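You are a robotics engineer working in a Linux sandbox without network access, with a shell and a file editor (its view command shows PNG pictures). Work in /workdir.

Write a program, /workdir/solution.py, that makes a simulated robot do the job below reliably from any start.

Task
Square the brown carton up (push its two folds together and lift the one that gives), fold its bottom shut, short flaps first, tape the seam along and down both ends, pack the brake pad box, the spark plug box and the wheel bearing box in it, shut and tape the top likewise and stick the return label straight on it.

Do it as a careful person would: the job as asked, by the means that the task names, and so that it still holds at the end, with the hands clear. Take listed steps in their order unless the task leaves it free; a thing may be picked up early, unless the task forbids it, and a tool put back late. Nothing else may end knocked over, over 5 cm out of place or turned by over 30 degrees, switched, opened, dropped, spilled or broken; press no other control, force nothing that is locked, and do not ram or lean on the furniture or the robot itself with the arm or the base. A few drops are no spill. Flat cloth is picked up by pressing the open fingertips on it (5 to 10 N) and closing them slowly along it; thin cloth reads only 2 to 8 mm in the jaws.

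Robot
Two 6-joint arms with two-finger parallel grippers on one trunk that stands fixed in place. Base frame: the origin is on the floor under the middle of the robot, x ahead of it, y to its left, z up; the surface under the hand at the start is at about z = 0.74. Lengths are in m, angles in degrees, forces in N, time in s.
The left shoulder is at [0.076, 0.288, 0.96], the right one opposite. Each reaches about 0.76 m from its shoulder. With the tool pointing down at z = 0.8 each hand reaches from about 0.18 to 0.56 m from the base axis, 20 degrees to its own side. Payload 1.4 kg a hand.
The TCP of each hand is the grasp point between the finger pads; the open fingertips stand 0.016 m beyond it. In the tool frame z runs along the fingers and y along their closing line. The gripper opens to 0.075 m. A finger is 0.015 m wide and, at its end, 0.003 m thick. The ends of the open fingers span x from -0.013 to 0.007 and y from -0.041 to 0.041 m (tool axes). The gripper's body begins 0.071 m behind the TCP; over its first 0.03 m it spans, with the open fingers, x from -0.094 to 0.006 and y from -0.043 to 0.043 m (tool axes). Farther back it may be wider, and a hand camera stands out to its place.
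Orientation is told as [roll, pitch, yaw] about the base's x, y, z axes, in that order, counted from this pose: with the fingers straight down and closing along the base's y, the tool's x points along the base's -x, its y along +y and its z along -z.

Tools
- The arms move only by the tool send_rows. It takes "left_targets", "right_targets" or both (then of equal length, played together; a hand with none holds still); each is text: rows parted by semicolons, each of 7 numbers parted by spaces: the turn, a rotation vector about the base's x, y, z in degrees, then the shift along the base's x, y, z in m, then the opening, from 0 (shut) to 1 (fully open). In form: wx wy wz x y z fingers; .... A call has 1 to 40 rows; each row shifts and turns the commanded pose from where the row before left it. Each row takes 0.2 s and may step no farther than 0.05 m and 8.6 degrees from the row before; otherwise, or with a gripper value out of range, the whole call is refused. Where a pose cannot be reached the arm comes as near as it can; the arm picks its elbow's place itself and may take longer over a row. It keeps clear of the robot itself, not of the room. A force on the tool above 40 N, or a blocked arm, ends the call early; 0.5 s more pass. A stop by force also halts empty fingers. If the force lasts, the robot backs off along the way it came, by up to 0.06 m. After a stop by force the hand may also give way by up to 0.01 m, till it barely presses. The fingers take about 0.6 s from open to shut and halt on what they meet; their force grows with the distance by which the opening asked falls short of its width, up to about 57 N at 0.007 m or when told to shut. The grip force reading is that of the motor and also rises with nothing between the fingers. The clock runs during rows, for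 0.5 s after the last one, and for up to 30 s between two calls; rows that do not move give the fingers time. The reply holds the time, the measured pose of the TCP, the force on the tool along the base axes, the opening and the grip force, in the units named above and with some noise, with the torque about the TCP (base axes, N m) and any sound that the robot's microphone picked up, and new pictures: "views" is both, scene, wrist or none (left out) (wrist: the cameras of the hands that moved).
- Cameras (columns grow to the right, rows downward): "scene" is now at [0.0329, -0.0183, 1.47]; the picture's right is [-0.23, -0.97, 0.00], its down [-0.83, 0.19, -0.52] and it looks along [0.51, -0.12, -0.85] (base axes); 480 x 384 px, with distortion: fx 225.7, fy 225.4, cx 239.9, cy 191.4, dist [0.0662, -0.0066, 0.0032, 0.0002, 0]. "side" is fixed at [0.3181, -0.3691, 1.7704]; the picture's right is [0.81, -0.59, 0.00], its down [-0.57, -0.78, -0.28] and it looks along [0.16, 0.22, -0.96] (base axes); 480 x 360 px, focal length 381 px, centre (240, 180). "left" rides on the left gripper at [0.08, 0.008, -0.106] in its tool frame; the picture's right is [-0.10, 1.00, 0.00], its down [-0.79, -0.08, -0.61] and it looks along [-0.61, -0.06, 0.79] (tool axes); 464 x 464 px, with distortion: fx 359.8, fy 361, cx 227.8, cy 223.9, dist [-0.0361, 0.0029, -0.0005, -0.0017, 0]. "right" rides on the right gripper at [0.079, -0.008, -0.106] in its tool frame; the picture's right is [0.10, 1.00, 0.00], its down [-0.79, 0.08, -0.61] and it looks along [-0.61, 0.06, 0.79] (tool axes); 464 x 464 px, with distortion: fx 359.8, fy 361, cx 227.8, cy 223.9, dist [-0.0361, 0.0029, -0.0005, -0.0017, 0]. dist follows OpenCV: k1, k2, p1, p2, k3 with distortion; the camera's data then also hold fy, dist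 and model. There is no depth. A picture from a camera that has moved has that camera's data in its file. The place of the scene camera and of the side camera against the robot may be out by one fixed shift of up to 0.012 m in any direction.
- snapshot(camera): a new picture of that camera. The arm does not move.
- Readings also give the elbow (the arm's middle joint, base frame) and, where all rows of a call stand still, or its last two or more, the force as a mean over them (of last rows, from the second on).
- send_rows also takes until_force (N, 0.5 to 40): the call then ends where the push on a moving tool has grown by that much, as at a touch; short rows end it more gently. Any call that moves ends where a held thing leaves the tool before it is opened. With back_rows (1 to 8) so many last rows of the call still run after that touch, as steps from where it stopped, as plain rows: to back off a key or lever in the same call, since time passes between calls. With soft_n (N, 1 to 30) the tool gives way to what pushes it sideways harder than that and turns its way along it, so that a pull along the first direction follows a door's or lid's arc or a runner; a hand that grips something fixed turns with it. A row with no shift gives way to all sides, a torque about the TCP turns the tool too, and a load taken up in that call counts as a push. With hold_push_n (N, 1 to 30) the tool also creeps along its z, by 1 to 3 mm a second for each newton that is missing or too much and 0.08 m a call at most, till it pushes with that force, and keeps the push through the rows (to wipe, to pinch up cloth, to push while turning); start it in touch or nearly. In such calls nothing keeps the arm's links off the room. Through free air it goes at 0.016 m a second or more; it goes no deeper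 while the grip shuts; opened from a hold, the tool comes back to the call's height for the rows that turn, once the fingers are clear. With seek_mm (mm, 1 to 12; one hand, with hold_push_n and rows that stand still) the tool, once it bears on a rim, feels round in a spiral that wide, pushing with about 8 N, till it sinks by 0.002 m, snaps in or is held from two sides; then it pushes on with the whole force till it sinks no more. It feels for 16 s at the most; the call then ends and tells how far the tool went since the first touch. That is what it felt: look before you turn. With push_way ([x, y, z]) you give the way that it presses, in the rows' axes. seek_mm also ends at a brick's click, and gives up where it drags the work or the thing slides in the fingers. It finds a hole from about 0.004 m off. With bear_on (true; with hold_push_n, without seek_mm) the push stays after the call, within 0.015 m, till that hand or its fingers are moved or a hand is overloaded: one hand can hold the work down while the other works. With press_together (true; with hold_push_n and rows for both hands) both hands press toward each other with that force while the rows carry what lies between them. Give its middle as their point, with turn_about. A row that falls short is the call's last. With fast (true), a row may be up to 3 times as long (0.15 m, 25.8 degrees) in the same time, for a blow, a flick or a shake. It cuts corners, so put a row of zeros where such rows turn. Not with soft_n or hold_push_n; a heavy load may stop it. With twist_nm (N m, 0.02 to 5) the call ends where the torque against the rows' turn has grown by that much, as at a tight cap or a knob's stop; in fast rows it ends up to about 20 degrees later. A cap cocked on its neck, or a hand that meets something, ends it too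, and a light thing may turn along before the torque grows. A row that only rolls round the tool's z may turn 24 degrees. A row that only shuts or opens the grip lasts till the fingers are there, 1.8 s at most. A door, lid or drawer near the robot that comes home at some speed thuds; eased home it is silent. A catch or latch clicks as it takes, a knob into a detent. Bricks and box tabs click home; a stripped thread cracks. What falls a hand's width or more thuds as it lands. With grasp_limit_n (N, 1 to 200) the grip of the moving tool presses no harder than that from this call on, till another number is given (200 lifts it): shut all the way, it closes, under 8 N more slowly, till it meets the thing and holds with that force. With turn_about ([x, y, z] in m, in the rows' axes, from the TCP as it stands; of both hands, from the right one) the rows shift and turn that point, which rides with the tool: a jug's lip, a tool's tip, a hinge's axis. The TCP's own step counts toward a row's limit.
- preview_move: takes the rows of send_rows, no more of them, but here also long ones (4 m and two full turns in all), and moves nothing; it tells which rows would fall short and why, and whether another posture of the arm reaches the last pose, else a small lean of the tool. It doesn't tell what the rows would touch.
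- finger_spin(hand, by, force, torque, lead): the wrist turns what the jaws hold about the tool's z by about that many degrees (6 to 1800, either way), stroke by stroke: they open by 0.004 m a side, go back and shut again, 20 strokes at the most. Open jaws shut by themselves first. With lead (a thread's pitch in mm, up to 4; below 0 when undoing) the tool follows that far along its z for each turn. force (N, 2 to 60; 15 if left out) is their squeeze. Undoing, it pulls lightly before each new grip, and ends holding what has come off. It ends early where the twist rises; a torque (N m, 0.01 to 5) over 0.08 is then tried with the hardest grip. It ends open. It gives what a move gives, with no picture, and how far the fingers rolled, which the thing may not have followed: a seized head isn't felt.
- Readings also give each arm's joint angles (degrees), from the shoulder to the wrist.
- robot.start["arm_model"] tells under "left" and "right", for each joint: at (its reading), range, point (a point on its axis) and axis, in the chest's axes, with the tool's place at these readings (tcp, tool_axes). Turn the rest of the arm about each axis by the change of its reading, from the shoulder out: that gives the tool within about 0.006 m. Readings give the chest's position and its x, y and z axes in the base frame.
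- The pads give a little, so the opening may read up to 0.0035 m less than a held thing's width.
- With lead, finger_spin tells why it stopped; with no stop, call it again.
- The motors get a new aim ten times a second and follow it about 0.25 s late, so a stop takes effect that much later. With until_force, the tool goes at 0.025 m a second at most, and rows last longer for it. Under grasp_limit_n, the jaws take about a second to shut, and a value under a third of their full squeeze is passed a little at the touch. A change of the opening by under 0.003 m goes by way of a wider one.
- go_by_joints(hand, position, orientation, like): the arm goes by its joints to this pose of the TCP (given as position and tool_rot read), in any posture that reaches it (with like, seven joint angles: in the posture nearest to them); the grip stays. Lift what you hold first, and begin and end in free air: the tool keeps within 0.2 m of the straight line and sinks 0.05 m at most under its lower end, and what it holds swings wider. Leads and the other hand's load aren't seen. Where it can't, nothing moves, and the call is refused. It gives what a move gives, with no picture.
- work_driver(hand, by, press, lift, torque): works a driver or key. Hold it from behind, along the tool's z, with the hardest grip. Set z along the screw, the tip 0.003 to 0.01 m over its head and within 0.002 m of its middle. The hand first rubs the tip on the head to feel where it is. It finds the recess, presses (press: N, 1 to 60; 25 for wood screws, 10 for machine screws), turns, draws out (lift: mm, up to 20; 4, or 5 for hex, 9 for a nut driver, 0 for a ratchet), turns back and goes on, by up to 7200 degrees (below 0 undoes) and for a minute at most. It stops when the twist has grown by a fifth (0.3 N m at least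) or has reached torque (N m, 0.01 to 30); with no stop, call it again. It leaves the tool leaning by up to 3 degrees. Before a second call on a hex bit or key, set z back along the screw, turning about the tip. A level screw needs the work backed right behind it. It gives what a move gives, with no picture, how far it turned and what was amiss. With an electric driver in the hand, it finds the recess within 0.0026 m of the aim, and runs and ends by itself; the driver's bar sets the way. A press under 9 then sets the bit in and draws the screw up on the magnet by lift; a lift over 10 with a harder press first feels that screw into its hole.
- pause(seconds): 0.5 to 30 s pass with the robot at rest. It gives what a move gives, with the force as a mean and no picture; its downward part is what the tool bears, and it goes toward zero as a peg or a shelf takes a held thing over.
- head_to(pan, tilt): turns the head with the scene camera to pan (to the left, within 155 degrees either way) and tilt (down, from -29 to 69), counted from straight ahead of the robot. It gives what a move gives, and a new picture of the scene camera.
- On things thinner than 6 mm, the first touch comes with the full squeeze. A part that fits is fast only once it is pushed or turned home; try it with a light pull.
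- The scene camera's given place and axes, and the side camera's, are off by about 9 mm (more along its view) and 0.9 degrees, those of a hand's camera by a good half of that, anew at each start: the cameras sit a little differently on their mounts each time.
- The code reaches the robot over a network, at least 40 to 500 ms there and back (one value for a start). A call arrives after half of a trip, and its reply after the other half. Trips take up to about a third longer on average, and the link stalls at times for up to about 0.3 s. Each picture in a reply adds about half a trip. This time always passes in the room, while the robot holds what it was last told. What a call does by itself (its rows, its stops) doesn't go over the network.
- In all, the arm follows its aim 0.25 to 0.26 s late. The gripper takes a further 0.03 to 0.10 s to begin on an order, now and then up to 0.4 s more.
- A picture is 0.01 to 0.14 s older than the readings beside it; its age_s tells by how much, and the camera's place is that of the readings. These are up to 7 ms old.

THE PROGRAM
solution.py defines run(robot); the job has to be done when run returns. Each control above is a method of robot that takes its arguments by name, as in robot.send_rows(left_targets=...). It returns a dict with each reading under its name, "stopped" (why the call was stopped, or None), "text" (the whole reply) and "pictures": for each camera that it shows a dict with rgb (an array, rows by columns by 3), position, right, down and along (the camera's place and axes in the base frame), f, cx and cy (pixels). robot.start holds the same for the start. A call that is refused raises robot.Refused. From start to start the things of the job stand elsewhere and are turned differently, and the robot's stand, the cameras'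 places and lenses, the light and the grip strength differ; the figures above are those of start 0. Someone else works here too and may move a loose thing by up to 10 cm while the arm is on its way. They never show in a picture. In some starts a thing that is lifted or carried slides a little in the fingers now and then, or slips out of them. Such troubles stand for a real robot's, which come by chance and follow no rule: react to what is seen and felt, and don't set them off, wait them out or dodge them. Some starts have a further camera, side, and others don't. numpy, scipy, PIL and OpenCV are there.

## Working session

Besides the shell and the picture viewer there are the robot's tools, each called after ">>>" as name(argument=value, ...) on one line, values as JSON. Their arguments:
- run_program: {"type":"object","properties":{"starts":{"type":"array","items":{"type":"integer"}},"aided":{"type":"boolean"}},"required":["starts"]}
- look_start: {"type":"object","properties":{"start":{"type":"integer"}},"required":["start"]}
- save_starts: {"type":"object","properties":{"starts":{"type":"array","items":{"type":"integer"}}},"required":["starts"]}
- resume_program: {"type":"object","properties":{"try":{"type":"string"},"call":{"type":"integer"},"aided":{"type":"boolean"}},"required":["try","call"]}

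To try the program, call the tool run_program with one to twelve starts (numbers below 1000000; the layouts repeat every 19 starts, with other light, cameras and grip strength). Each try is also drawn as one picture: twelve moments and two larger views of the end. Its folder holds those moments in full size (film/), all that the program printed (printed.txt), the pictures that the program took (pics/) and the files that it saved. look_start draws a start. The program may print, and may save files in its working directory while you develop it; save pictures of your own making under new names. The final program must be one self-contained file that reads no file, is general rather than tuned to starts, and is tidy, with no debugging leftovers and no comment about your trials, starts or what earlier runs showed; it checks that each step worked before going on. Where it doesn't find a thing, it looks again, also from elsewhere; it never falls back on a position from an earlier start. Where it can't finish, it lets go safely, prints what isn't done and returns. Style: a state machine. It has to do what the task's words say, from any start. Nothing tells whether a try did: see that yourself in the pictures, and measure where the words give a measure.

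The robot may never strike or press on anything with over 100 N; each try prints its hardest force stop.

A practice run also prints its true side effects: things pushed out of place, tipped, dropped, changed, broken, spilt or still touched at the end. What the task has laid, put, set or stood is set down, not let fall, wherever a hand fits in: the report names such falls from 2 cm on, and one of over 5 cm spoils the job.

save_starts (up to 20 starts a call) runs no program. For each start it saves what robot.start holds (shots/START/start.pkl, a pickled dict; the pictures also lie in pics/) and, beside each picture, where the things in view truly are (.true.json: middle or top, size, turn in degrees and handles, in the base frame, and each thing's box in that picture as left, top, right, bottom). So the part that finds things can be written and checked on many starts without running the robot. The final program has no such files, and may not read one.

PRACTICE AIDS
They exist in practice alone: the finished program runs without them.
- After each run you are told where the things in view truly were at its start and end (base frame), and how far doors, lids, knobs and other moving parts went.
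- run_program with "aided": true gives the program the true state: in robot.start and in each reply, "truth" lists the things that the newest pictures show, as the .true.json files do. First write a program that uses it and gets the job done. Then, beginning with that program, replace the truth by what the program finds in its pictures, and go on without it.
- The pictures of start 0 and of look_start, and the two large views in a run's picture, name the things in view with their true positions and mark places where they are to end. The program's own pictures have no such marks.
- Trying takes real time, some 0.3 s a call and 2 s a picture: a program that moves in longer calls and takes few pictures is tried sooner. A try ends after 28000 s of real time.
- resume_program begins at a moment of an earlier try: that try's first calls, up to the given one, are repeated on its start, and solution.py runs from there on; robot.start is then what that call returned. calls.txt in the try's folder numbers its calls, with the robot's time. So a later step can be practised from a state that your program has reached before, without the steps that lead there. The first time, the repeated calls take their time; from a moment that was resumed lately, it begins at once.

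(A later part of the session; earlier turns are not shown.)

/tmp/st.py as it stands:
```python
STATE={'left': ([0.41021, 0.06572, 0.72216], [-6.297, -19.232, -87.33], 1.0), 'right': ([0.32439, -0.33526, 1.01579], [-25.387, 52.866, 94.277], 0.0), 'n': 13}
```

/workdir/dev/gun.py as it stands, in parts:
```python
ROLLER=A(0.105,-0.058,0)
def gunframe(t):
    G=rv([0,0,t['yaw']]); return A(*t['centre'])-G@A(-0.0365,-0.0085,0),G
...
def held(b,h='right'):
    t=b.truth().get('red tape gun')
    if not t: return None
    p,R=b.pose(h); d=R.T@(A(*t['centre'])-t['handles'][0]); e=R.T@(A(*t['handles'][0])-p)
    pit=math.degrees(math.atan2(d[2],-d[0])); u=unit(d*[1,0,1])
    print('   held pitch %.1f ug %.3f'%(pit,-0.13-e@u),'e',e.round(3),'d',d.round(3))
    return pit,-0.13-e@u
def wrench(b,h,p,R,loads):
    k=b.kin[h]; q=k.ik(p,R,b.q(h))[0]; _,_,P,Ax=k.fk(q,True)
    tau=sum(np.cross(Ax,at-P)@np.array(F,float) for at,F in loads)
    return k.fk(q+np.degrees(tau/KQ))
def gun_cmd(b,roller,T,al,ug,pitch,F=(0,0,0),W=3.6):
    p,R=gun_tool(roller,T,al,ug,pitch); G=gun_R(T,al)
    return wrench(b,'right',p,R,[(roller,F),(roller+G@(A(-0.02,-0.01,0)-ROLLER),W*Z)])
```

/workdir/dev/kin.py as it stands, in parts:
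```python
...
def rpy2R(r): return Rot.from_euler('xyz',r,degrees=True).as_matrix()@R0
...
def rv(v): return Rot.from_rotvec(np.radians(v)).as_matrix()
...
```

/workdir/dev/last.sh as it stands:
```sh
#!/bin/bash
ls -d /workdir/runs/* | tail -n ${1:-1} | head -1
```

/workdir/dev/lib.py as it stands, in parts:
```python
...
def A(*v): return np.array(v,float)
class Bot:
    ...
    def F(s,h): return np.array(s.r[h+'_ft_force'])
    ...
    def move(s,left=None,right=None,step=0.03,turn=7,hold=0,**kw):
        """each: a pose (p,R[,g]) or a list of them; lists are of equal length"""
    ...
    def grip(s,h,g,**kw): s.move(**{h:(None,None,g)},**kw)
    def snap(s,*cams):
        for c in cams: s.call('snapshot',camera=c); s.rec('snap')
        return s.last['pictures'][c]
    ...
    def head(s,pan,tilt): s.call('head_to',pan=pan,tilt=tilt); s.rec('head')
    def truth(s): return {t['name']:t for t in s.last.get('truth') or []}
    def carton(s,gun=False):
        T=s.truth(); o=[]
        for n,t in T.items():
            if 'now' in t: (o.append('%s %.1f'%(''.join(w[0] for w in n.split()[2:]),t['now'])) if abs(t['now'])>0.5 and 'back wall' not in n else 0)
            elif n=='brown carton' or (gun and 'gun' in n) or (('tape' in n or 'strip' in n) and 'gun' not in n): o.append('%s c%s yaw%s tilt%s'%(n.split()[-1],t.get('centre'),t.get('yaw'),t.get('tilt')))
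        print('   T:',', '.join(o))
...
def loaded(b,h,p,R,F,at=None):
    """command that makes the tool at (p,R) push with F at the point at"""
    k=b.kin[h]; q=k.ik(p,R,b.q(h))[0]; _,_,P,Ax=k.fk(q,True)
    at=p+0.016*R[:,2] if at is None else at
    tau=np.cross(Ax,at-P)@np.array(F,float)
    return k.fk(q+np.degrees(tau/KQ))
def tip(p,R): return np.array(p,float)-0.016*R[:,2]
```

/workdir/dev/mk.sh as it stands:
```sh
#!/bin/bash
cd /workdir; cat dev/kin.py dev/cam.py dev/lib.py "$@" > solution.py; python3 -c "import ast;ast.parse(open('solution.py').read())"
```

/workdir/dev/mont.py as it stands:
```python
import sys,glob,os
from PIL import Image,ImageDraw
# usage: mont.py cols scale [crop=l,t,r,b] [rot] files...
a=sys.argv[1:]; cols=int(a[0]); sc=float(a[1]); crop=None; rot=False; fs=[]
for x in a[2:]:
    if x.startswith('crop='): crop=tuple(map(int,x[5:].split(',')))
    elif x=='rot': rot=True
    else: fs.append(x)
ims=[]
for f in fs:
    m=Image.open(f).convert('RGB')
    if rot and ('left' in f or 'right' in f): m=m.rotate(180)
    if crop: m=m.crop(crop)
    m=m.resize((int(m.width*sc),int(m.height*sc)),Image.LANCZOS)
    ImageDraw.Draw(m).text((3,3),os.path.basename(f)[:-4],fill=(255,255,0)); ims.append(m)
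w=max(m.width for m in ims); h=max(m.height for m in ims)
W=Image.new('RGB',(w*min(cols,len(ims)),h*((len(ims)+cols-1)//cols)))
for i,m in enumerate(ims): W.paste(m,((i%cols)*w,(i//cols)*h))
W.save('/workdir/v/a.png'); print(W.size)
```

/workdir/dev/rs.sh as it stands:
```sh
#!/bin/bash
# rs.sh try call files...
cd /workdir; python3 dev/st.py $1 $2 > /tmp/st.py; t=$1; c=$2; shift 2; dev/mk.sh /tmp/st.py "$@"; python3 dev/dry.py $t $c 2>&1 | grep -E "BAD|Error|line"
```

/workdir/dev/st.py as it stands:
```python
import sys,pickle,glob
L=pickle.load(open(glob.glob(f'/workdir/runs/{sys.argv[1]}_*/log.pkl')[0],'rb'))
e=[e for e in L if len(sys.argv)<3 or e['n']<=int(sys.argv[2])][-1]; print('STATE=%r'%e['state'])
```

>>> resume_program(try="014_start14", call=13, aided=true)

```text
start 14: the program ran to its end; ended at 56 s after 25 calls; force stops 0; side effects: rt carton left is still touched; rt carton left bottom is still touched; rt gun is still touched; picture: runs/016_start14/film.png
truly, at the start (base frame, m): brown carton middle [0.46, -0.06, 0.742], turned -90.0 degrees; brake pad box middle [0.321, 0.267, 0.757], turned -93.0 degrees; brown carton inside top [0.415, -0.06, 0.828], turned -90.0 degrees; spark plug box middle [0.365, 0.119, 0.753], turned -65.0 degrees; wheel bearing box middle [0.545, 0.323, 0.752], turned 61.0 degrees; return label middle [0.585, 0.19, 0.815], turned -90.0 degrees; brown carton front bottom flap middle [0.366, -0.06, 0.742], turned to 0.0 degrees (shut 90.0, open 0.0); brown carton left bottom flap middle [0.37, -0.025, 0.749], turned to 0.0 degrees (shut 90.0, open 0.0); brown carton back bottom flap middle [0.366, -0.23, 0.752], turned to 0.0 degrees (shut 90.0, open 0.0); brown carton left wall middle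 [0.46, -0.025, 0.749], turned to 2.0 degrees (shut 90.0, open 0.0); brown carton back wall middle [0.46, -0.23, 0.752], turned to 178.0 degrees (shut 90.0, open 0.0); brown carton left top flap middle [0.55, -0.025, 0.749], turned to 0.0 degrees (shut 90.0, open 0.0); brown carton front top flap middle [0.554, -0.06, 0.742], turned to 0.0 degrees (shut 90.0, open 0.0); label feeder middle [0.611, 0.19, 0.777], turned -90.0 degrees; brown carton back top flap middle [0.554, -0.23, 0.752], turned to 0.0 degrees (shut 90.0, open 0.0)
truly, at the end (base frame, m): brown carton middle [0.462, -0.061, 0.742], turned -91.0 degrees; brake pad box middle [0.321, 0.267, 0.757], turned -93.0 degrees; brown carton inside top [0.417, -0.061, 0.828], turned -91.0 degrees; spark plug box middle [0.365, 0.119, 0.753], turned -65.0 degrees; wheel bearing box middle [0.545, 0.323, 0.752], turned 61.0 degrees; return label middle [0.585, 0.19, 0.815], turned -90.0 degrees; brown carton left wall middle [0.462, -0.026, 0.748], turned to 2.0 degrees (shut 90.0, open 0.0); red tape gun middle [0.382, -0.295, 0.911], turned 28.0 degrees; brown carton left bottom flap middle [0.372, -0.025, 0.748], turned to 0.1 degrees (shut 90.0, open 0.0); brown carton front bottom flap middle [0.368, -0.06, 0.742], turned to 0.1 degrees (shut 90.0, open 0.0); brown carton left top flap middle [0.552, -0.027, 0.748], turned to 0.0 degrees (shut 90.0, open 0.0); brown carton front top flap middle [0.556, -0.062, 0.742], turned to 0.0 degrees (shut 90.0, open 0.0); brown carton back bottom flap middle [0.366, -0.23, 0.751], turned to 0.3 degrees (shut 90.0, open 0.0); label feeder middle [0.611, 0.19, 0.777], turned -90.0 degrees; brown carton back wall middle [0.46, -0.231, 0.752], turned to 178.0 degrees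 (shut 90.0, open 0.0); brown carton back top flap middle [0.554, -0.232, 0.752], turned to 0.0 degrees (shut 90.0, open 0.0)
truly, parts that move: brown carton front bottom flap turns from 90 (shut) to 0 (open) degrees: 0 at the start, 0 to 0.1 on the way, 0.1 at the end; brown carton left bottom flap turns from 90 (shut) to 0 (open) degrees: 0 at the start, 0 to 0.1 on the way, 0.1 at the end; brown carton back bottom flap turns from 90 (shut) to 0 (open) degrees: 0 at the start, 0 to 0.5 on the way, 0.3 at the end; brown carton left wall turns from 90 (shut) to 0 (open) degrees: 2 at the start, 2 to 2 on the way, 2 at the end; brown carton back wall turns from 90 (shut) to 0 (open) degrees: 178 at the start, 178 to 178 on the way, 178 at the end; brown carton left top flap turns from 90 (shut) to 0 (open) degrees: 0 at the start, 0 to 0 on the way, 0 at the end; brown carton front top flap turns from 90 (shut) to 0 (open) degrees: 0 at the start, 0 to 0 on the way, 0 at the end; brown carton back top flap turns from 90 (shut) to 0 (open) degrees: 0 at the start, 0 to 0 on the way, 0 at the end
#14 t30 r p[0.308 -0.327 0.974] e[-5  2 -14] [4 3 0] F[1 0 -3] o0.0217 g51
      [0.305, -0.331, 0.913] [[0.305, -0.337, 1.008]] 87 [0.06, 0.04, 0.02]
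#16 t32 r p[0.306 -0.329 0.955] e[2 1 7] [2 -3 -1] F[0 0 1] o0.0217 g51
      [0.303, -0.335, 0.895] [[0.304, -0.338, 0.99]] 88 [0.16, -0.16, -0.03]
#18 t34 r p[0.305 -0.329 0.952] e[18 2 29] [-1 -11 -1] F[-1 1 9] o0.0217 g51
      [0.303, -0.335, 0.894] [[0.304, -0.338, 0.99]] 88 [0.46, -0.6, 0.11]
#20 t36 r p[0.326 -0.32  0.954] e[12 -2 33] [-3 -11 -1] F[-3 0 9] o0.0217 g51
      [0.324, -0.327, 0.896] [[0.325, -0.326, 0.991]] 90 [0.39, -0.53, 0.0]
#22 t38 r p[0.327 -0.32  0.952] e[32 0 55] [-5 -19 -1] F[-2 0 18] o0.0217 g51
      [0.324, -0.327, 0.896] [[0.325, -0.326, 0.991]] 90 [0.72, -0.88, 0.03]
#24 t40 r p[0.35 -0.31  0.954] e[29 -3 61] [-6 -19 -1] F[-3 0 18] o0.0217 g51
      [0.346, -0.319, 0.898] [[0.349, -0.315, 0.993]] 91 [0.7, -0.76, 0.04]
#26 t44 r p[0.316 -0.329 0.932] e[8 -1 17] [1 -7 -3] F[0 1 2] o0.0217 g51
      [0.327, -0.331, 0.873] [[0.306, -0.34, 0.965]] 90 [0.17, -0.61, -0.05]
#28 t46 r p[0.285 -0.343 0.902] e[9 1 18] [2 -9 -3] F[0 1 2] o0.0217 g51
      [0.309, -0.34, 0.846] [[0.269, -0.358, 0.931]] 90 [0.27, -0.7, -0.07]
#30 t48 r p[0.307 -0.331 0.899] e[4 0 16] [3 -10 -3] F[-1 -1 4] o0.0217 g50
      [0.331, -0.325, 0.844] [[0.29, -0.344, 0.928]] 90 [0.34, -0.71, -0.03]
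#32 t51 r p[0.367 -0.3  0.928] e[5 2 16] [2 -9 -2] F[-2 -1 2] o0.0217 g51
      [0.38, -0.298, 0.869] [[0.357, -0.31, 0.96]] 89 [0.22, -0.64, 0.0]
#34 t53 r p[0.371 -0.298 0.944] e[-7  1 -23] [1 5 1] F[0 0 -4] o0.0217 g51
      [0.382, -0.295, 0.882] [[0.36, -0.308, 0.974]] 88 [0.0, 0.04, -0.03]
#36 t56 r p[0.372 -0.297 0.973] e[-6  1 -24] [1 5 1] F[0 0 -5] o0.0217 g51
      [0.382, -0.295, 0.911] [[0.361, -0.307, 1.003]] 88 [0.01, 0.03, 0.02]
```

```bash
cd /workdir; python3 dev/mont.py 4 2 rot crop=150,40,350,190 $(dev/last.sh)/c0*left.png
```

```text
(1600, 900)
```

View /workdir/v/a.png

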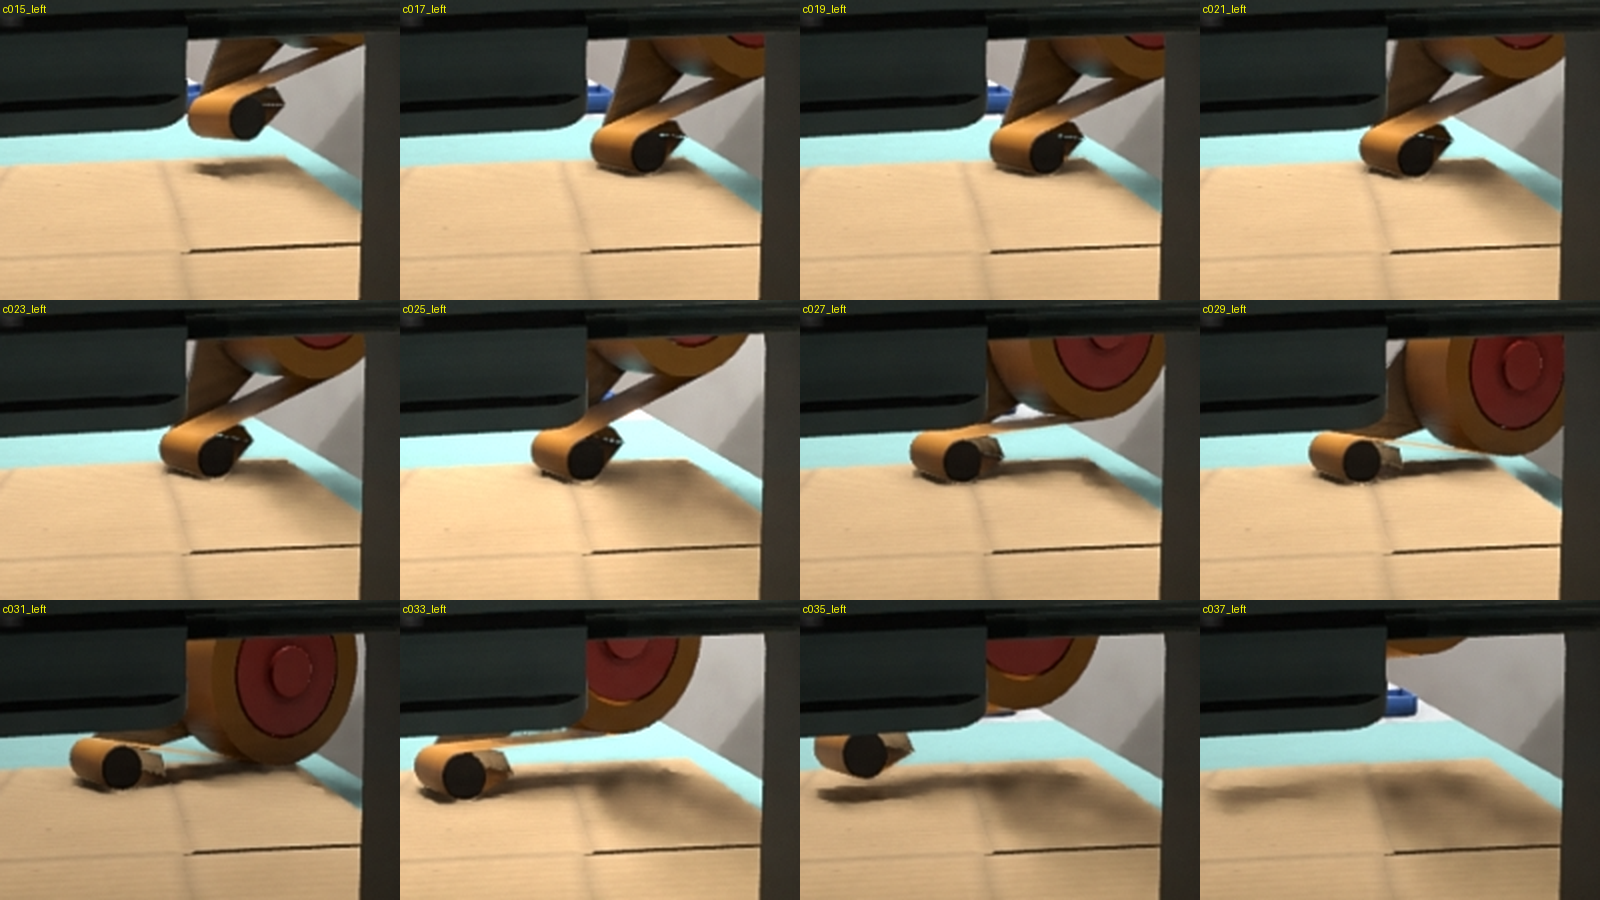

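```bash
cd /workdir; cat > dev/x6.py <<'E'
def run(robot):
    b=Bot(robot,STATE); pitch,ug=33.5,-0.096; b.show=lambda h:None
    R=rpy2R([0,-25,-90])
    b.move(left=[(tip(A(0.44,0.035,0.85),R),R,1),(tip(A(0.44,0.035,0.78),R),R,1)])
    b.move(left=loaded(b,'left',tip(A(0.44,0.035,0.745),R),R,(0,0,-12)),step=0.01)
    T=rv([0,0,175])@X; p0=A(0.56,-0.2,0.765)
    def go(p,al,F,**k):
        b.move(right=gun_cmd(b,p,T,al,ug,pitch,-F*Z),step=0.015,turn=5,hold=2,**k); b.snap('left')
        for n,t in b.truth().items():
            if 'gun' in n: print(b.n,al,F,b.F('right'),t['centre'],t['handles'],t['tilt'],b.r['stopped'])
            elif 'tape' in n or 'strip' in n: print(t)
    go(p0+0.1*Z,60,0); go(p0+0.02*Z,60,0); go(p0,65,8); go(p0+0.04*T,65,8); go(p0+0.04*T,45,10); go(p0+0.08*T,45,10);  go(p0+0.08*T,25,10); go(p0+0.12*T,25,10)
    go(p0+0.02*Z+0.12*T,25,0);  go(p0+0.05*Z+0.12*T,25,0)
    b.snap('side')
E
dev/rs.sh 013 8 dev/gun.py dev/x6.py
```

```text
(no output)
```

>>> resume_program(try="013_start14", call=8, aided=true)

```text
start 14: the program ran to its end; ended at 47 s after 23 calls; force stops 0; side effects: rt carton left is still touched; rt gun is still touched; picture: runs/017_start14/film.png
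truly, at the start (base frame, m): brown carton middle [0.46, -0.06, 0.742], turned -90.0 degrees; brake pad box middle [0.321, 0.267, 0.757], turned -93.0 degrees; brown carton inside top [0.415, -0.06, 0.828], turned -90.0 degrees; spark plug box middle [0.365, 0.119, 0.753], turned -65.0 degrees; wheel bearing box middle [0.545, 0.323, 0.752], turned 61.0 degrees; return label middle [0.585, 0.19, 0.815], turned -90.0 degrees; brown carton front bottom flap middle [0.366, -0.06, 0.742], turned to 0.0 degrees (shut 90.0, open 0.0); brown carton left bottom flap middle [0.37, -0.025, 0.749], turned to 0.0 degrees (shut 90.0, open 0.0); brown carton back bottom flap middle [0.366, -0.23, 0.752], turned to 0.0 degrees (shut 90.0, open 0.0); brown carton left wall middle [0.46, -0.025, 0.749], turned to 2.0 degrees (shut 90.0, open 0.0); brown carton back wall middle [0.46, -0.23, 0.752], turned to 178.0 degrees (shut 90.0, open 0.0); brown carton left top flap middle [0.55, -0.025, 0.749], turned to 0.0 degrees (shut 90.0, open 0.0); brown carton front top flap middle [0.554, -0.06, 0.742], turned to 0.0 degrees (shut 90.0, open 0.0); label feeder middle [0.611, 0.19, 0.777], turned -90.0 degrees; brown carton back top flap middle [0.554, -0.23, 0.752], turned to 0.0 degrees (shut 90.0, open 0.0)
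truly, at the end (base frame, m): brown carton middle [0.461, -0.061, 0.742], turned -90.0 degrees; brake pad box middle [0.321, 0.267, 0.757], turned -93.0 degrees; brown carton inside top [0.417, -0.06, 0.828], turned -90.0 degrees; spark plug box middle [0.365, 0.119, 0.753], turned -65.0 degrees; wheel bearing box middle [0.545, 0.323, 0.752], turned 61.0 degrees; return label middle [0.585, 0.19, 0.815], turned -90.0 degrees; brown carton left wall middle [0.461, -0.025, 0.748], turned to 2.0 degrees (shut 90.0, open 0.0); red tape gun middle [0.421, -0.187, 0.94], turned -12.0 degrees; brown carton left bottom flap middle [0.371, -0.025, 0.748], turned to 0.0 degrees (shut 90.0, open 0.0); brown carton front bottom flap middle [0.367, -0.06, 0.742], turned to 0.0 degrees (shut 90.0, open 0.0); brown carton left top flap middle [0.551, -0.026, 0.748], turned to 0.0 degrees (shut 90.0, open 0.0); brown carton front top flap middle [0.555, -0.061, 0.742], turned to 0.1 degrees (shut 90.0, open 0.0); label feeder middle [0.611, 0.19, 0.777], turned -90.0 degrees; brown carton back bottom flap middle [0.366, -0.23, 0.752], turned to 0.0 degrees (shut 90.0, open 0.0); brown carton back wall middle [0.46, -0.23, 0.752], turned to 178.0 degrees (shut 90.0, open 0.0); brown carton back top flap middle [0.554, -0.231, 0.751], turned to 0.4 degrees (shut 90.0, open 0.0)
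truly, parts that move: brown carton front bottom flap turns from 90 (shut) to 0 (open) degrees: 0 at the start, 0 to 0 on the way, 0 at the end; brown carton left bottom flap turns from 90 (shut) to 0 (open) degrees: 0 at the start, 0 to 0 on the way, 0 at the end; brown carton back bottom flap turns from 90 (shut) to 0 (open) degrees: 0 at the start, 0 to 0 on the way, 0 at the end; brown carton left wall turns from 90 (shut) to 0 (open) degrees: 2 at the start, 2 to 2 on the way, 2 at the end; brown carton back wall turns from 90 (shut) to 0 (open) degrees: 178 at the start, 178 to 178 on the way, 178 at the end; brown carton left top flap turns from 90 (shut) to 0 (open) degrees: 0 at the start, 0 to 0 on the way, 0 at the end; brown carton front top flap turns from 90 (shut) to 0 (open) degrees: 0 at the start, 0 to 0.1 on the way, 0.1 at the end; brown carton back top flap turns from 90 (shut) to 0 (open) degrees: 0 at the start, 0 to 0.5 on the way, 0.4 at the end
12 60 0 [ 2.1 -1.3 -4.3] [0.473, -0.199, 0.954] [[0.389, -0.183, 0.996]] 88 None
14 60 0 [-1.  -1.5 -2.2] [0.472, -0.197, 0.887] [[0.387, -0.182, 0.926]] 89 None
16 65 8 [-0.3 -1.2  5.5] [0.465, -0.192, 0.872] [[0.375, -0.179, 0.897]] 90 None
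18 65 8 [0.8 0.  2.1] [0.426, -0.186, 0.87] [[0.335, -0.173, 0.893]] 90 None
20 45 10 [0.4 0.1 5. ] [0.466, -0.192, 0.899] [[0.387, -0.181, 0.951]] 89 None
22 45 10 [1.1 0.5 4.4] [0.429, -0.187, 0.9] [[0.351, -0.175, 0.953]] 89 None
24 25 10 [-0.8  0.   5.1] [0.475, -0.193, 0.914] [[0.418, -0.184, 0.99]] 89 None
26 25 10 [ 2.  -0.3  6.2] [0.44, -0.187, 0.914] [[0.383, -0.179, 0.991]] 89 None
28 25 0 [ 1.1  0.2 -4.8] [0.423, -0.185, 0.916] [[0.373, -0.178, 0.997]] 89 None
30 25 0 [-0.5  0.3 -5.8] [0.421, -0.187, 0.94] [[0.373, -0.178, 1.022]] 88 None
```

```bash
cd /workdir; python3 dev/mont.py 4 1.3 rot crop=60,40,360,240 $(dev/last.sh)/c0*left.png
```

```text
(1560, 780)
```

View /workdir/v/a.png

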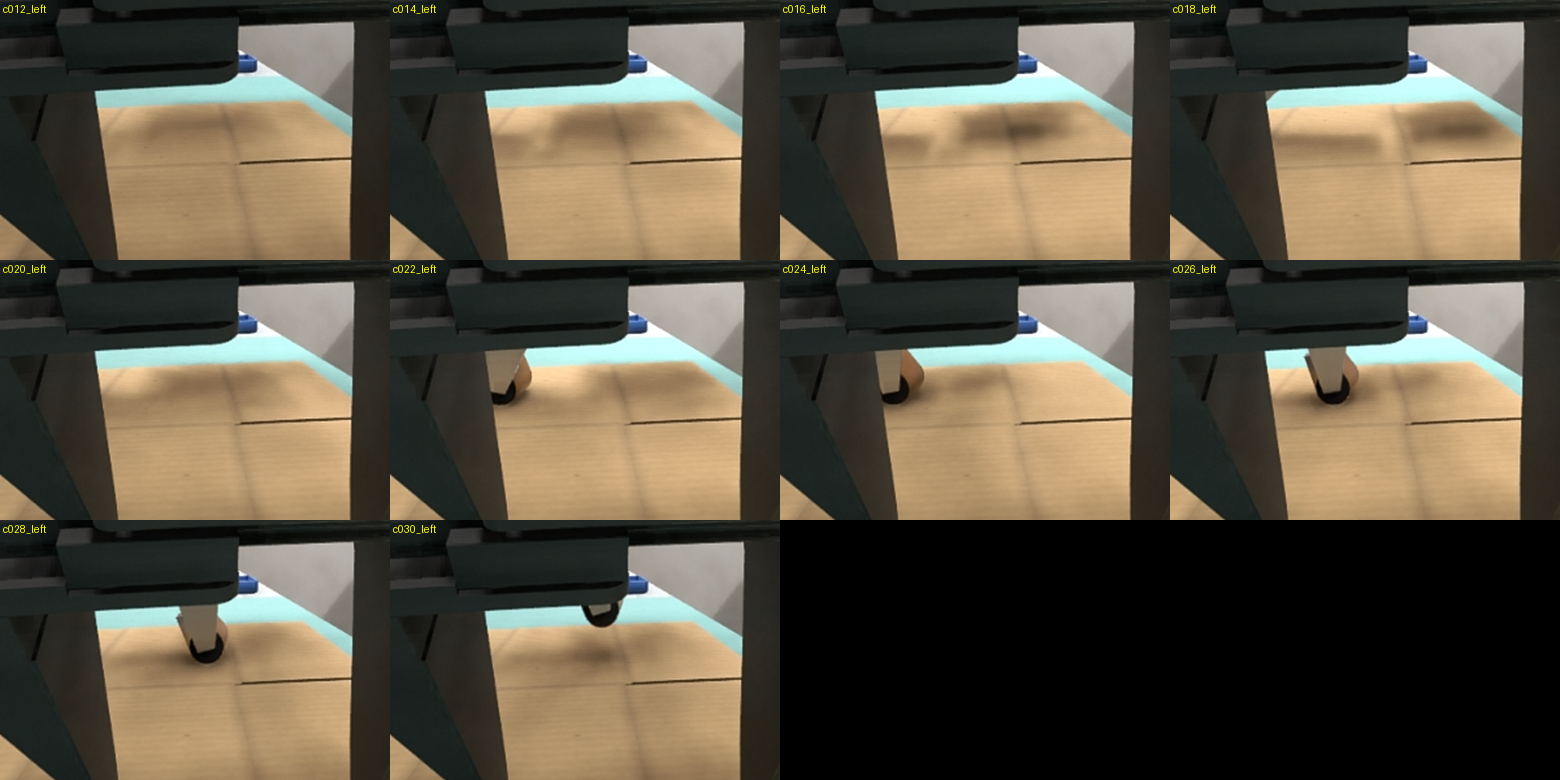

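```bash
cd /workdir; cat > dev/x6.py <<'E'
def run(robot):
    b=Bot(robot,STATE); b.show=lambda h:None
    p,R=b.cmd['right']; b.move(right=[(A(0.42,-0.33,0.95),None),(A(0.3,-0.4,1.0),rpy2R([0,0,0]),1)])
    p,R=b.cmd['left']; R=rpy2R([-25,-10,0]); b.move(left=[(p+0.12*Z,None),(tip(A(0.45,0.11,0.9),R),R),(tip(A(0.45,0.088,0.83),R),R)])
    t=dict(centre=[0.484,-0.481,.769],yaw=10)
    o,G=gunframe(t); ug=-0.09; pitch=25
    p=o+G@A(ug,-0.0255,-0.01); R=G@rpy2R([0,-pitch,0])
    b.move(right=[(p+0.13*Z,R),(p+0.05*Z,R)]); b.move(right=(p,R),step=0.015); b.grip('right',0)
    b.move(right=(p+0.1*Z,R),step=0.015,views='wrist'); pitch,ug=held(b) or (33,ug)
    def go(roller,yaw,F):
        G=rv([0,0,yaw]); p=roller+G@(A(ug,-0.0255,0)-ROLLER); R=G@rpy2R([0,-pitch,0])
        b.move(right=wrench(b,'right',p,R,[(roller,F*Y),(roller+G@(A(-0.02,-0.01,0)-ROLLER),3.6*Z)]),step=0.015,turn=5,hold=2); b.snap('scene')
        print(b.n,yaw,F,b.F('right').round(),b.F('left').round(),b.r['stopped']); b.carton(True)
    b.head(-15,58)
    go(A(0.44,-0.25,0.84),70,0); go(A(0.43,-0.19,0.83),85,0); go(A(0.43,-0.172,0.83),85,4); go(A(0.43,-0.172,0.83),85,8); go(A(0.455,-0.174,0.83),85,6); go(A(0.48,-0.176,0.83),85,5); go(A(0.50,-0.19,0.83),80,0); go(A(0.50,-0.23,0.83),70,0)
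E
dev/rs.sh 012 36 dev/gun.py dev/x6.py
```

```text
(no output)
```

>>> resume_program(try="012_start14", call=36, aided=true)

```text
start 14: the program ran to its end; ended at 110 s after 23 calls; force stops 0; side effects: rt gun is still touched; picture: runs/018_start14/film.png
truly, at the start (base frame, m): brown carton middle [0.46, -0.06, 0.742], turned -90.0 degrees; brake pad box middle [0.321, 0.267, 0.757], turned -93.0 degrees; brown carton inside top [0.415, -0.06, 0.828], turned -90.0 degrees; spark plug box middle [0.365, 0.119, 0.753], turned -65.0 degrees; wheel bearing box middle [0.545, 0.323, 0.752], turned 61.0 degrees; return label middle [0.585, 0.19, 0.815], turned -90.0 degrees; brown carton front bottom flap middle [0.366, -0.06, 0.742], turned to 0.0 degrees (shut 90.0, open 0.0); brown carton left bottom flap middle [0.37, -0.025, 0.749], turned to 0.0 degrees (shut 90.0, open 0.0); brown carton back bottom flap middle [0.366, -0.23, 0.752], turned to 0.0 degrees (shut 90.0, open 0.0); brown carton left wall middle [0.46, -0.025, 0.749], turned to 2.0 degrees (shut 90.0, open 0.0); brown carton back wall middle [0.46, -0.23, 0.752], turned to 178.0 degrees (shut 90.0, open 0.0); brown carton left top flap middle [0.55, -0.025, 0.749], turned to 0.0 degrees (shut 90.0, open 0.0); brown carton front top flap middle [0.554, -0.06, 0.742], turned to 0.0 degrees (shut 90.0, open 0.0); label feeder middle [0.611, 0.19, 0.777], turned -90.0 degrees; brown carton back top flap middle [0.554, -0.23, 0.752], turned to 0.0 degrees (shut 90.0, open 0.0)
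truly, at the end (base frame, m): brown carton middle [0.45, -0.027, 0.742], turned -91.0 degrees; brake pad box middle [0.313, 0.295, 0.757], turned -92.0 degrees; spark plug box middle [0.365, 0.164, 0.753], turned -75.0 degrees; wheel bearing box middle [0.545, 0.323, 0.752], turned 61.0 degrees; return label middle [0.585, 0.19, 0.815], turned -90.0 degrees; brown carton left wall middle [0.452, 0.088, 0.829], turned to 85.8 degrees (shut 90.0, open 0.0); red tape gun middle [0.403, -0.343, 0.825], turned 69.0 degrees; brown carton left bottom flap middle [0.362, 0.089, 0.829], turned to 1.3 degrees (shut 90.0, open 0.0); brown carton left top flap middle [0.542, 0.085, 0.829], turned to 1.2 degrees (shut 90.0, open 0.0); brown carton back wall middle [0.449, -0.04, 0.915], turned to 94.2 degrees (shut 90.0, open 0.0); brown carton back bottom flap middle [0.356, -0.037, 0.915], turned to 0.0 degrees (shut 90.0, open 0.0); brown carton back top flap middle [0.543, -0.042, 0.916], turned to -1.2 degrees (shut 90.0, open 0.0); brown carton front bottom flap middle [0.356, -0.025, 0.742], turned to 0.7 degrees (shut 90.0, open 0.0); label feeder middle [0.611, 0.19, 0.777], turned -90.0 degrees; brown carton right wall middle [0.447, -0.155, 0.828], turned to 85.8 degrees (shut 90.0, open 0.0); brown carton right bottom flap middle [0.357, -0.153, 0.828], turned to -0.0 degrees (shut 90.0, open 0.0)
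truly, parts that move: brown carton front bottom flap turns from 90 (shut) to 0 (open) degrees: 0 at the start, 0 to 0.7 on the way, 0.7 at the end; brown carton left bottom flap turns from 90 (shut) to 0 (open) degrees: 0 at the start, 0 to 1.4 on the way, 1.3 at the end; brown carton back bottom flap turns from 90 (shut) to 0 (open) degrees: 0 at the start, 0 to 0 on the way, 0 at the end; brown carton left wall turns from 90 (shut) to 0 (open) degrees: 2 at the start, 2 to 135 on the way, 85.8 at the end; brown carton back wall turns from 90 (shut) to 0 (open) degrees: 178 at the start, 45 to 178 on the way, 94.2 at the end; brown carton left top flap turns from 90 (shut) to 0 (open) degrees: 0 at the start, 0 to 8.2 on the way, 1.2 at the end; brown carton front top flap turns from 90 (shut) to 0 (open) degrees: 0 at the start, 0 to 0 on the way, 0 at the end; brown carton back top flap turns from 90 (shut) to 0 (open) degrees: 0 at the start, -4.5 to 0 on the way, -1.2 at the end
   held pitch 25.3 ug -0.085 e [ 0.041  0.007 -0.02 ] d [-0.085  0.014  0.04 ]
45 70 0 [ 2. -1. -5.] [0. 1. 1.] None
   T: carton c[0.443, -0.035, 0.742] yaw-94.0 tilt0, lw 85.8, gun c[0.345, -0.372, 0.835] yaw68.0 tilt3, lbf 1.3, ltf 1.2, btf -1.3, fbf 0.7
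47 85 0 [-1. -0. -4.] [0. 0. 0.] None
   T: carton c[0.443, -0.035, 0.742] yaw-94.0 tilt0, lw 85.8, gun c[0.368, -0.33, 0.834] yaw83.0 tilt2, lbf 1.3, ltf 1.2, btf -1.3, fbf 0.7
49 85 4 [ 2. -3. -4.] [1. 1. 2.] None
   T: carton c[0.443, -0.029, 0.742] yaw-94.0 tilt0, lw 86.8, gun c[0.365, -0.306, 0.832] yaw85.0 tilt3, lbf 1.3, ltf 1.2, btf -1.2, fbf 0.7
51 85 8 [ 1. -4. -4.] [-0.  2.  1.] None
   T: carton c[0.443, -0.028, 0.742] yaw-95.0 tilt0, lw 88.8, gun c[0.364, -0.301, 0.832] yaw85.0 tilt3, lbf 1.3, ltf 1.2, btf -1.2, fbf 0.7
53 85 6 [-2. -2. -3.] [1. 1. 1.] None
   T: carton c[0.443, -0.028, 0.742] yaw-94.0 tilt0, lw 88.7, gun c[0.388, -0.303, 0.835] yaw85.0 tilt2, lbf 1.3, ltf 1.2, btf -1.2, fbf 0.7
55 85 5 [-2. -1. -4.] [1. 1. 1.] None
   T: carton c[0.45, -0.027, 0.742] yaw-91.0 tilt0, lw 88.5, gun c[0.415, -0.303, 0.837] yaw85.0 tilt2, lbf 1.3, ltf 1.2, btf -1.2, fbf 0.7
57 80 0 [-2.  0. -4.] [-1.  0.  1.] None
   T: carton c[0.45, -0.027, 0.742] yaw-91.0 tilt0, lw 85.9, gun c[0.422, -0.317, 0.836] yaw80.0 tilt2, lbf 1.3, ltf 1.2, btf -1.2, fbf 0.7
59 70 0 [ 2. -0. -5.] [-0.  0.  0.] None
   T: carton c[0.45, -0.027, 0.742] yaw-91.0 tilt0, lw 85.8, gun c[0.403, -0.343, 0.825] yaw69.0 tilt3, lbf 1.3, ltf 1.2, btf -1.2, fbf 0.7
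```

```bash
cd /workdir; python3 dev/mont.py 4 1.8 rot crop=160,90,380,280 $(dev/last.sh)/c0*scene.png
```

```text
(1584, 1026)
```

View /workdir/v/a.png

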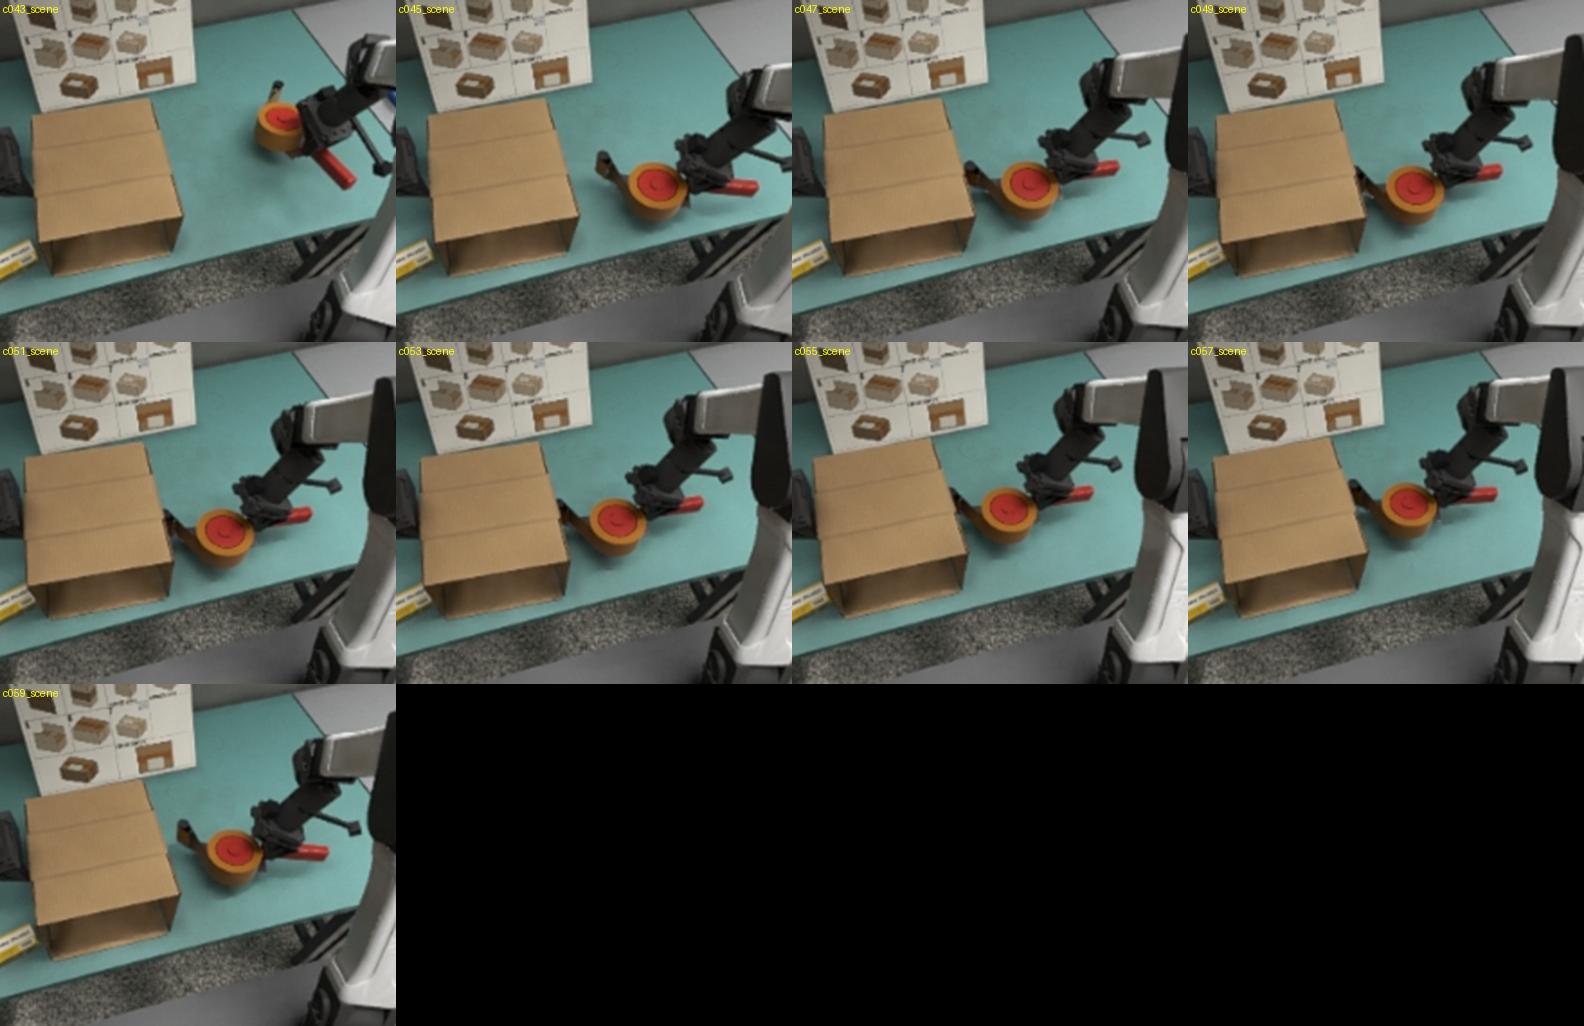

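```bash
cd /workdir; cat dev/aik.py >> dev/kin.py; cat > dev/cart.py <<'E'
def cframe(b):
    """centre, d (left->right), from truth"""
    T=b.truth(); g=lambda n:A(*T[n]['centre']) if n in T else None
    return {n.replace('brown carton ',''):(t['centre'],t.get('now',t.get('tilt'))) for n,t in T.items() if 'carton' in n and 'inside' not in n}
def sides(b,c,yaw,pit,F,gap=0,rho=14,off=0.02,up=0,W=0):
    Q=rv([0,0,yaw]); o={}
    for h,s in(('left',1),('right',-1)):
        R=Q@rpy2R([-s*rho,-pit,0]); P=Q@rpy2R([0,-pit,0])
        at=c+Q@Y*s*(0.12+gap)-up*P[:,0]
        p=tip(at+off*P[:,2]+Q@Y*s*0.003,R)
        o[h]=loaded(b,h,p,R,-s*F*Q@Y+W*Z,at=at)
    return o
def seq(L): return {h:[w[h] for w in L] for h in L[0]}
def rep(b,tag=''):
    T=b.truth(); c=T.get('brown carton',{}); i=T.get('brown carton inside',{})
    print(b.n,tag,'Fl',b.F('left').round(),'Fr',b.F('right').round(),c.get('centre'),c.get('yaw'),c.get('tilt'),'|',' '.join('%s %.0f'%(''.join(w[0] for w in n.split()[2:]),t['now']) for n,t in T.items() if 'now' in t and 'back wall' not in n and abs(t['now'])>1.5),b.r['stopped'] or '',[k for k in b.r if 'reach' in k] or '')
    for n,t in T.items():
        if ('tape' in n or 'strip' in n) and 'gun' not in n: print(t)
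E
cat > dev/x7.py <<'E'
def run(robot):
    b=Bot(robot,STATE); b.show=lambda h:None
    p,R=b.cmd['left']; b.move(left=(p+0.12*Z,None))
    c=A(0.443,-0.041,0.828); yaw=-4
    b.move(**seq([sides(b,c+0.13*Z,yaw,30,0,0.025),sides(b,c,yaw,30,0,0.025)]))
    b.move(**sides(b,c,yaw,30,9),step=0.01,turn=3,hold=2,views='scene'); rep(b,'squeeze')
    c2=A(0.46,-0.13,0.828)
    b.move(**seq([sides(b,c+0.02*Z,yaw,30,9),sides(b,c2+0.02*Z,0,30,9)]),step=0.015,views='scene'); rep(b,'moved')
    b.move(**seq([sides(b,c2-0.008*Z,0,30,9),sides(b,c2,0,30,0,0.02),sides(b,c2,0,72,0,0.02,up=0.025)]),step=0.015,views='scene'); rep(b,'regrip')
    b.move(**sides(b,c2,0,72,9,up=0.025),step=0.01,turn=3,hold=2,views='scene'); rep(b,'squeeze')
    c3=A(0.42,-0.13,0.876)
    for th in (0,30,60,90):
        b.move(**sides(b,c2+(c3-c2)*th/90+Z*{0:0.02,30:0.075,60:0.065,90:0.03}[th],0,72-th,9,up=0.025),step=0.015,turn=5,views='scene'); rep(b,th)
    b.move(**sides(b,c3-0.008*Z,0,-18,9,up=0.025),step=0.01,views='scene'); rep(b,'down')
    b.move(**sides(b,c3-0.008*Z,0,-18,0,0.02,up=0.025),step=0.01,views='scene'); rep(b,'open')
    b.move(**sides(b,c3+0.05*Z,0,20,0,0.08,up=0.025),views='scene'); rep(b,'away')
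E
dev/rs.sh 012 36 dev/gun.py dev/cart.py dev/x7.py
```

```text
(no output)
```

>>> resume_program(try="012_start14", call=36, aided=true)

```text
start 14: the program ran to its end; ended at 109 s after 13 calls; force stops 0; side effects: none; picture: runs/019_start14/film.png
truly, at the start (base frame, m): brown carton middle [0.46, -0.06, 0.742], turned -90.0 degrees; brake pad box middle [0.321, 0.267, 0.757], turned -93.0 degrees; brown carton inside top [0.415, -0.06, 0.828], turned -90.0 degrees; spark plug box middle [0.365, 0.119, 0.753], turned -65.0 degrees; wheel bearing box middle [0.545, 0.323, 0.752], turned 61.0 degrees; return label middle [0.585, 0.19, 0.815], turned -90.0 degrees; brown carton front bottom flap middle [0.366, -0.06, 0.742], turned to 0.0 degrees (shut 90.0, open 0.0); brown carton left bottom flap middle [0.37, -0.025, 0.749], turned to 0.0 degrees (shut 90.0, open 0.0); brown carton back bottom flap middle [0.366, -0.23, 0.752], turned to 0.0 degrees (shut 90.0, open 0.0); brown carton left wall middle [0.46, -0.025, 0.749], turned to 2.0 degrees (shut 90.0, open 0.0); brown carton back wall middle [0.46, -0.23, 0.752], turned to 178.0 degrees (shut 90.0, open 0.0); brown carton left top flap middle [0.55, -0.025, 0.749], turned to 0.0 degrees (shut 90.0, open 0.0); brown carton front top flap middle [0.554, -0.06, 0.742], turned to 0.0 degrees (shut 90.0, open 0.0); label feeder middle [0.611, 0.19, 0.777], turned -90.0 degrees; brown carton back top flap middle [0.554, -0.23, 0.752], turned to 0.0 degrees (shut 90.0, open 0.0)
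truly, at the end (base frame, m): brown carton middle [0.342, -0.128, 0.876], turned -94.0 degrees; brake pad box middle [0.313, 0.295, 0.757], turned -92.0 degrees; brown carton inside top [0.428, -0.133, 0.921], turned -94.0 degrees; spark plug box middle [0.365, 0.164, 0.753], turned -75.0 degrees; wheel bearing box middle [0.545, 0.323, 0.752], turned 61.0 degrees; return label middle [0.585, 0.19, 0.815], turned -90.0 degrees; brown carton left wall middle [0.436, -0.004, 0.876], turned to 94.7 degrees (shut 90.0, open 0.0); brown carton right bottom flap middle [0.421, -0.247, 0.966], turned to 1.5 degrees (shut 90.0, open 0.0); brown carton right wall middle [0.421, -0.248, 0.876], turned to 94.7 degrees (shut 90.0, open 0.0); brown carton left bottom flap middle [0.436, -0.01, 0.966], turned to 7.6 degrees (shut 90.0, open 0.0); brown carton left top flap middle [0.436, -0.004, 0.787], turned to -0.5 degrees (shut 90.0, open 0.0); brown carton right top flap middle [0.421, -0.247, 0.787], turned to 0.2 degrees (shut 90.0, open 0.0); red tape gun middle [0.484, -0.481, 0.769], turned 10.0 degrees; brown carton back bottom flap middle [0.515, -0.124, 0.97], turned to 0.0 degrees (shut 90.0, open 0.0); brown carton back wall middle [0.515, -0.124, 0.876], turned to 85.3 degrees (shut 90.0, open 0.0); brown carton front bottom flap middle [0.341, -0.128, 0.97], turned to -1.4 degrees (shut 90.0, open 0.0)
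truly, parts that move: brown carton front bottom flap turns from 90 (shut) to 0 (open) degrees: 0 at the start, -4.5 to 0.7 on the way, -1.4 at the end; brown carton left bottom flap turns from 90 (shut) to 0 (open) degrees: 0 at the start, 0 to 20.3 on the way, 7.6 at the end; brown carton back bottom flap turns from 90 (shut) to 0 (open) degrees: 0 at the start, 0 to 0 on the way, 0 at the end; brown carton left wall turns from 90 (shut) to 0 (open) degrees: 2 at the start, 2 to 98.3 on the way, 94.7 at the end; brown carton back wall turns from 90 (shut) to 0 (open) degrees: 178 at the start, 81.8 to 178 on the way, 85.3 at the end; brown carton left top flap turns from 90 (shut) to 0 (open) degrees: 0 at the start, -0.5 to 1.2 on the way, -0.5 at the end; brown carton front top flap turns from 90 (shut) to 0 (open) degrees: 0 at the start, 0 to 5.1 on the way, 1.5 at the end; brown carton back top flap turns from 90 (shut) to 0 (open) degrees: 0 at the start, -2.3 to 0 on the way, -1.4 at the end
39 squeeze Fl [-4. 17.  3.] Fr [ -4. -17.   5.] [0.445, -0.033, 0.742] -94.0 0 | lw 87 rw 87  
40 moved Fl [-4. 16. -1.] Fr [ -1. -14.   1.] [0.459, -0.109, 0.752] -90.0 2 | lw 82 rw 82  
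41 regrip Fl [1. 0. 1.] Fr [-0.  1.  1.] [0.464, -0.105, 0.742] -89.0 0 | lw 82 rw 82  
42 squeeze Fl [-3. 16.  4.] Fr [  2. -14.   0.] [0.467, -0.115, 0.742] -88.0 0 | rw 86 lw 86 lbf 20  
43 0 Fl [-1. 13. -0.] Fr [  1. -15.  -0.] [0.465, -0.114, 0.75] -89.0 4 | rw 82 lw 82 lbf 20  
44 30 Fl [-5. 13. -3.] Fr [  0. -11.   2.] [0.418, -0.112, 0.826] -83.0 28 | lw 70 rw 70 lbf 18 rbf 2 fbf -4  
45 60 Fl [-7. 15. -2.] Fr [ -1. -12.  -1.] [0.372, -0.11, 0.858] -83.0 54 | rw 75 lw 75 lbf 18 fbf -2  
46 90 Fl [ 4. 10.  3.] Fr [ -5. -10.   1.] [0.371, -0.134, 0.876] -92.0 81 | rw 95 lw 95 lbf 11 rbf 8 ftf 5  
47 down Fl [-0. 11.  4.] Fr [ -0. -13.   4.] [0.345, -0.137, 0.877] -94.0 90 | lw 98 rw 98 lbf 11 rbf 11 btf -2 ftf 3  
48 open Fl [-1. -0.  1.] Fr [-1.  1.  0.] [0.342, -0.128, 0.876] -94.0 90 | lw 95 rw 95 lbf 8  
49 away Fl [ 1. -1.  1.] Fr [ 2. -1.  1.] [0.342, -0.128, 0.876] -94.0 90 | lw 95 rw 95 lbf 8
```

```bash
cd /workdir; python3 dev/mont.py 4 1.4 crop=110,70,390,290 $(dev/last.sh)/c0*scene.png
```

```text
(1568, 924)
```

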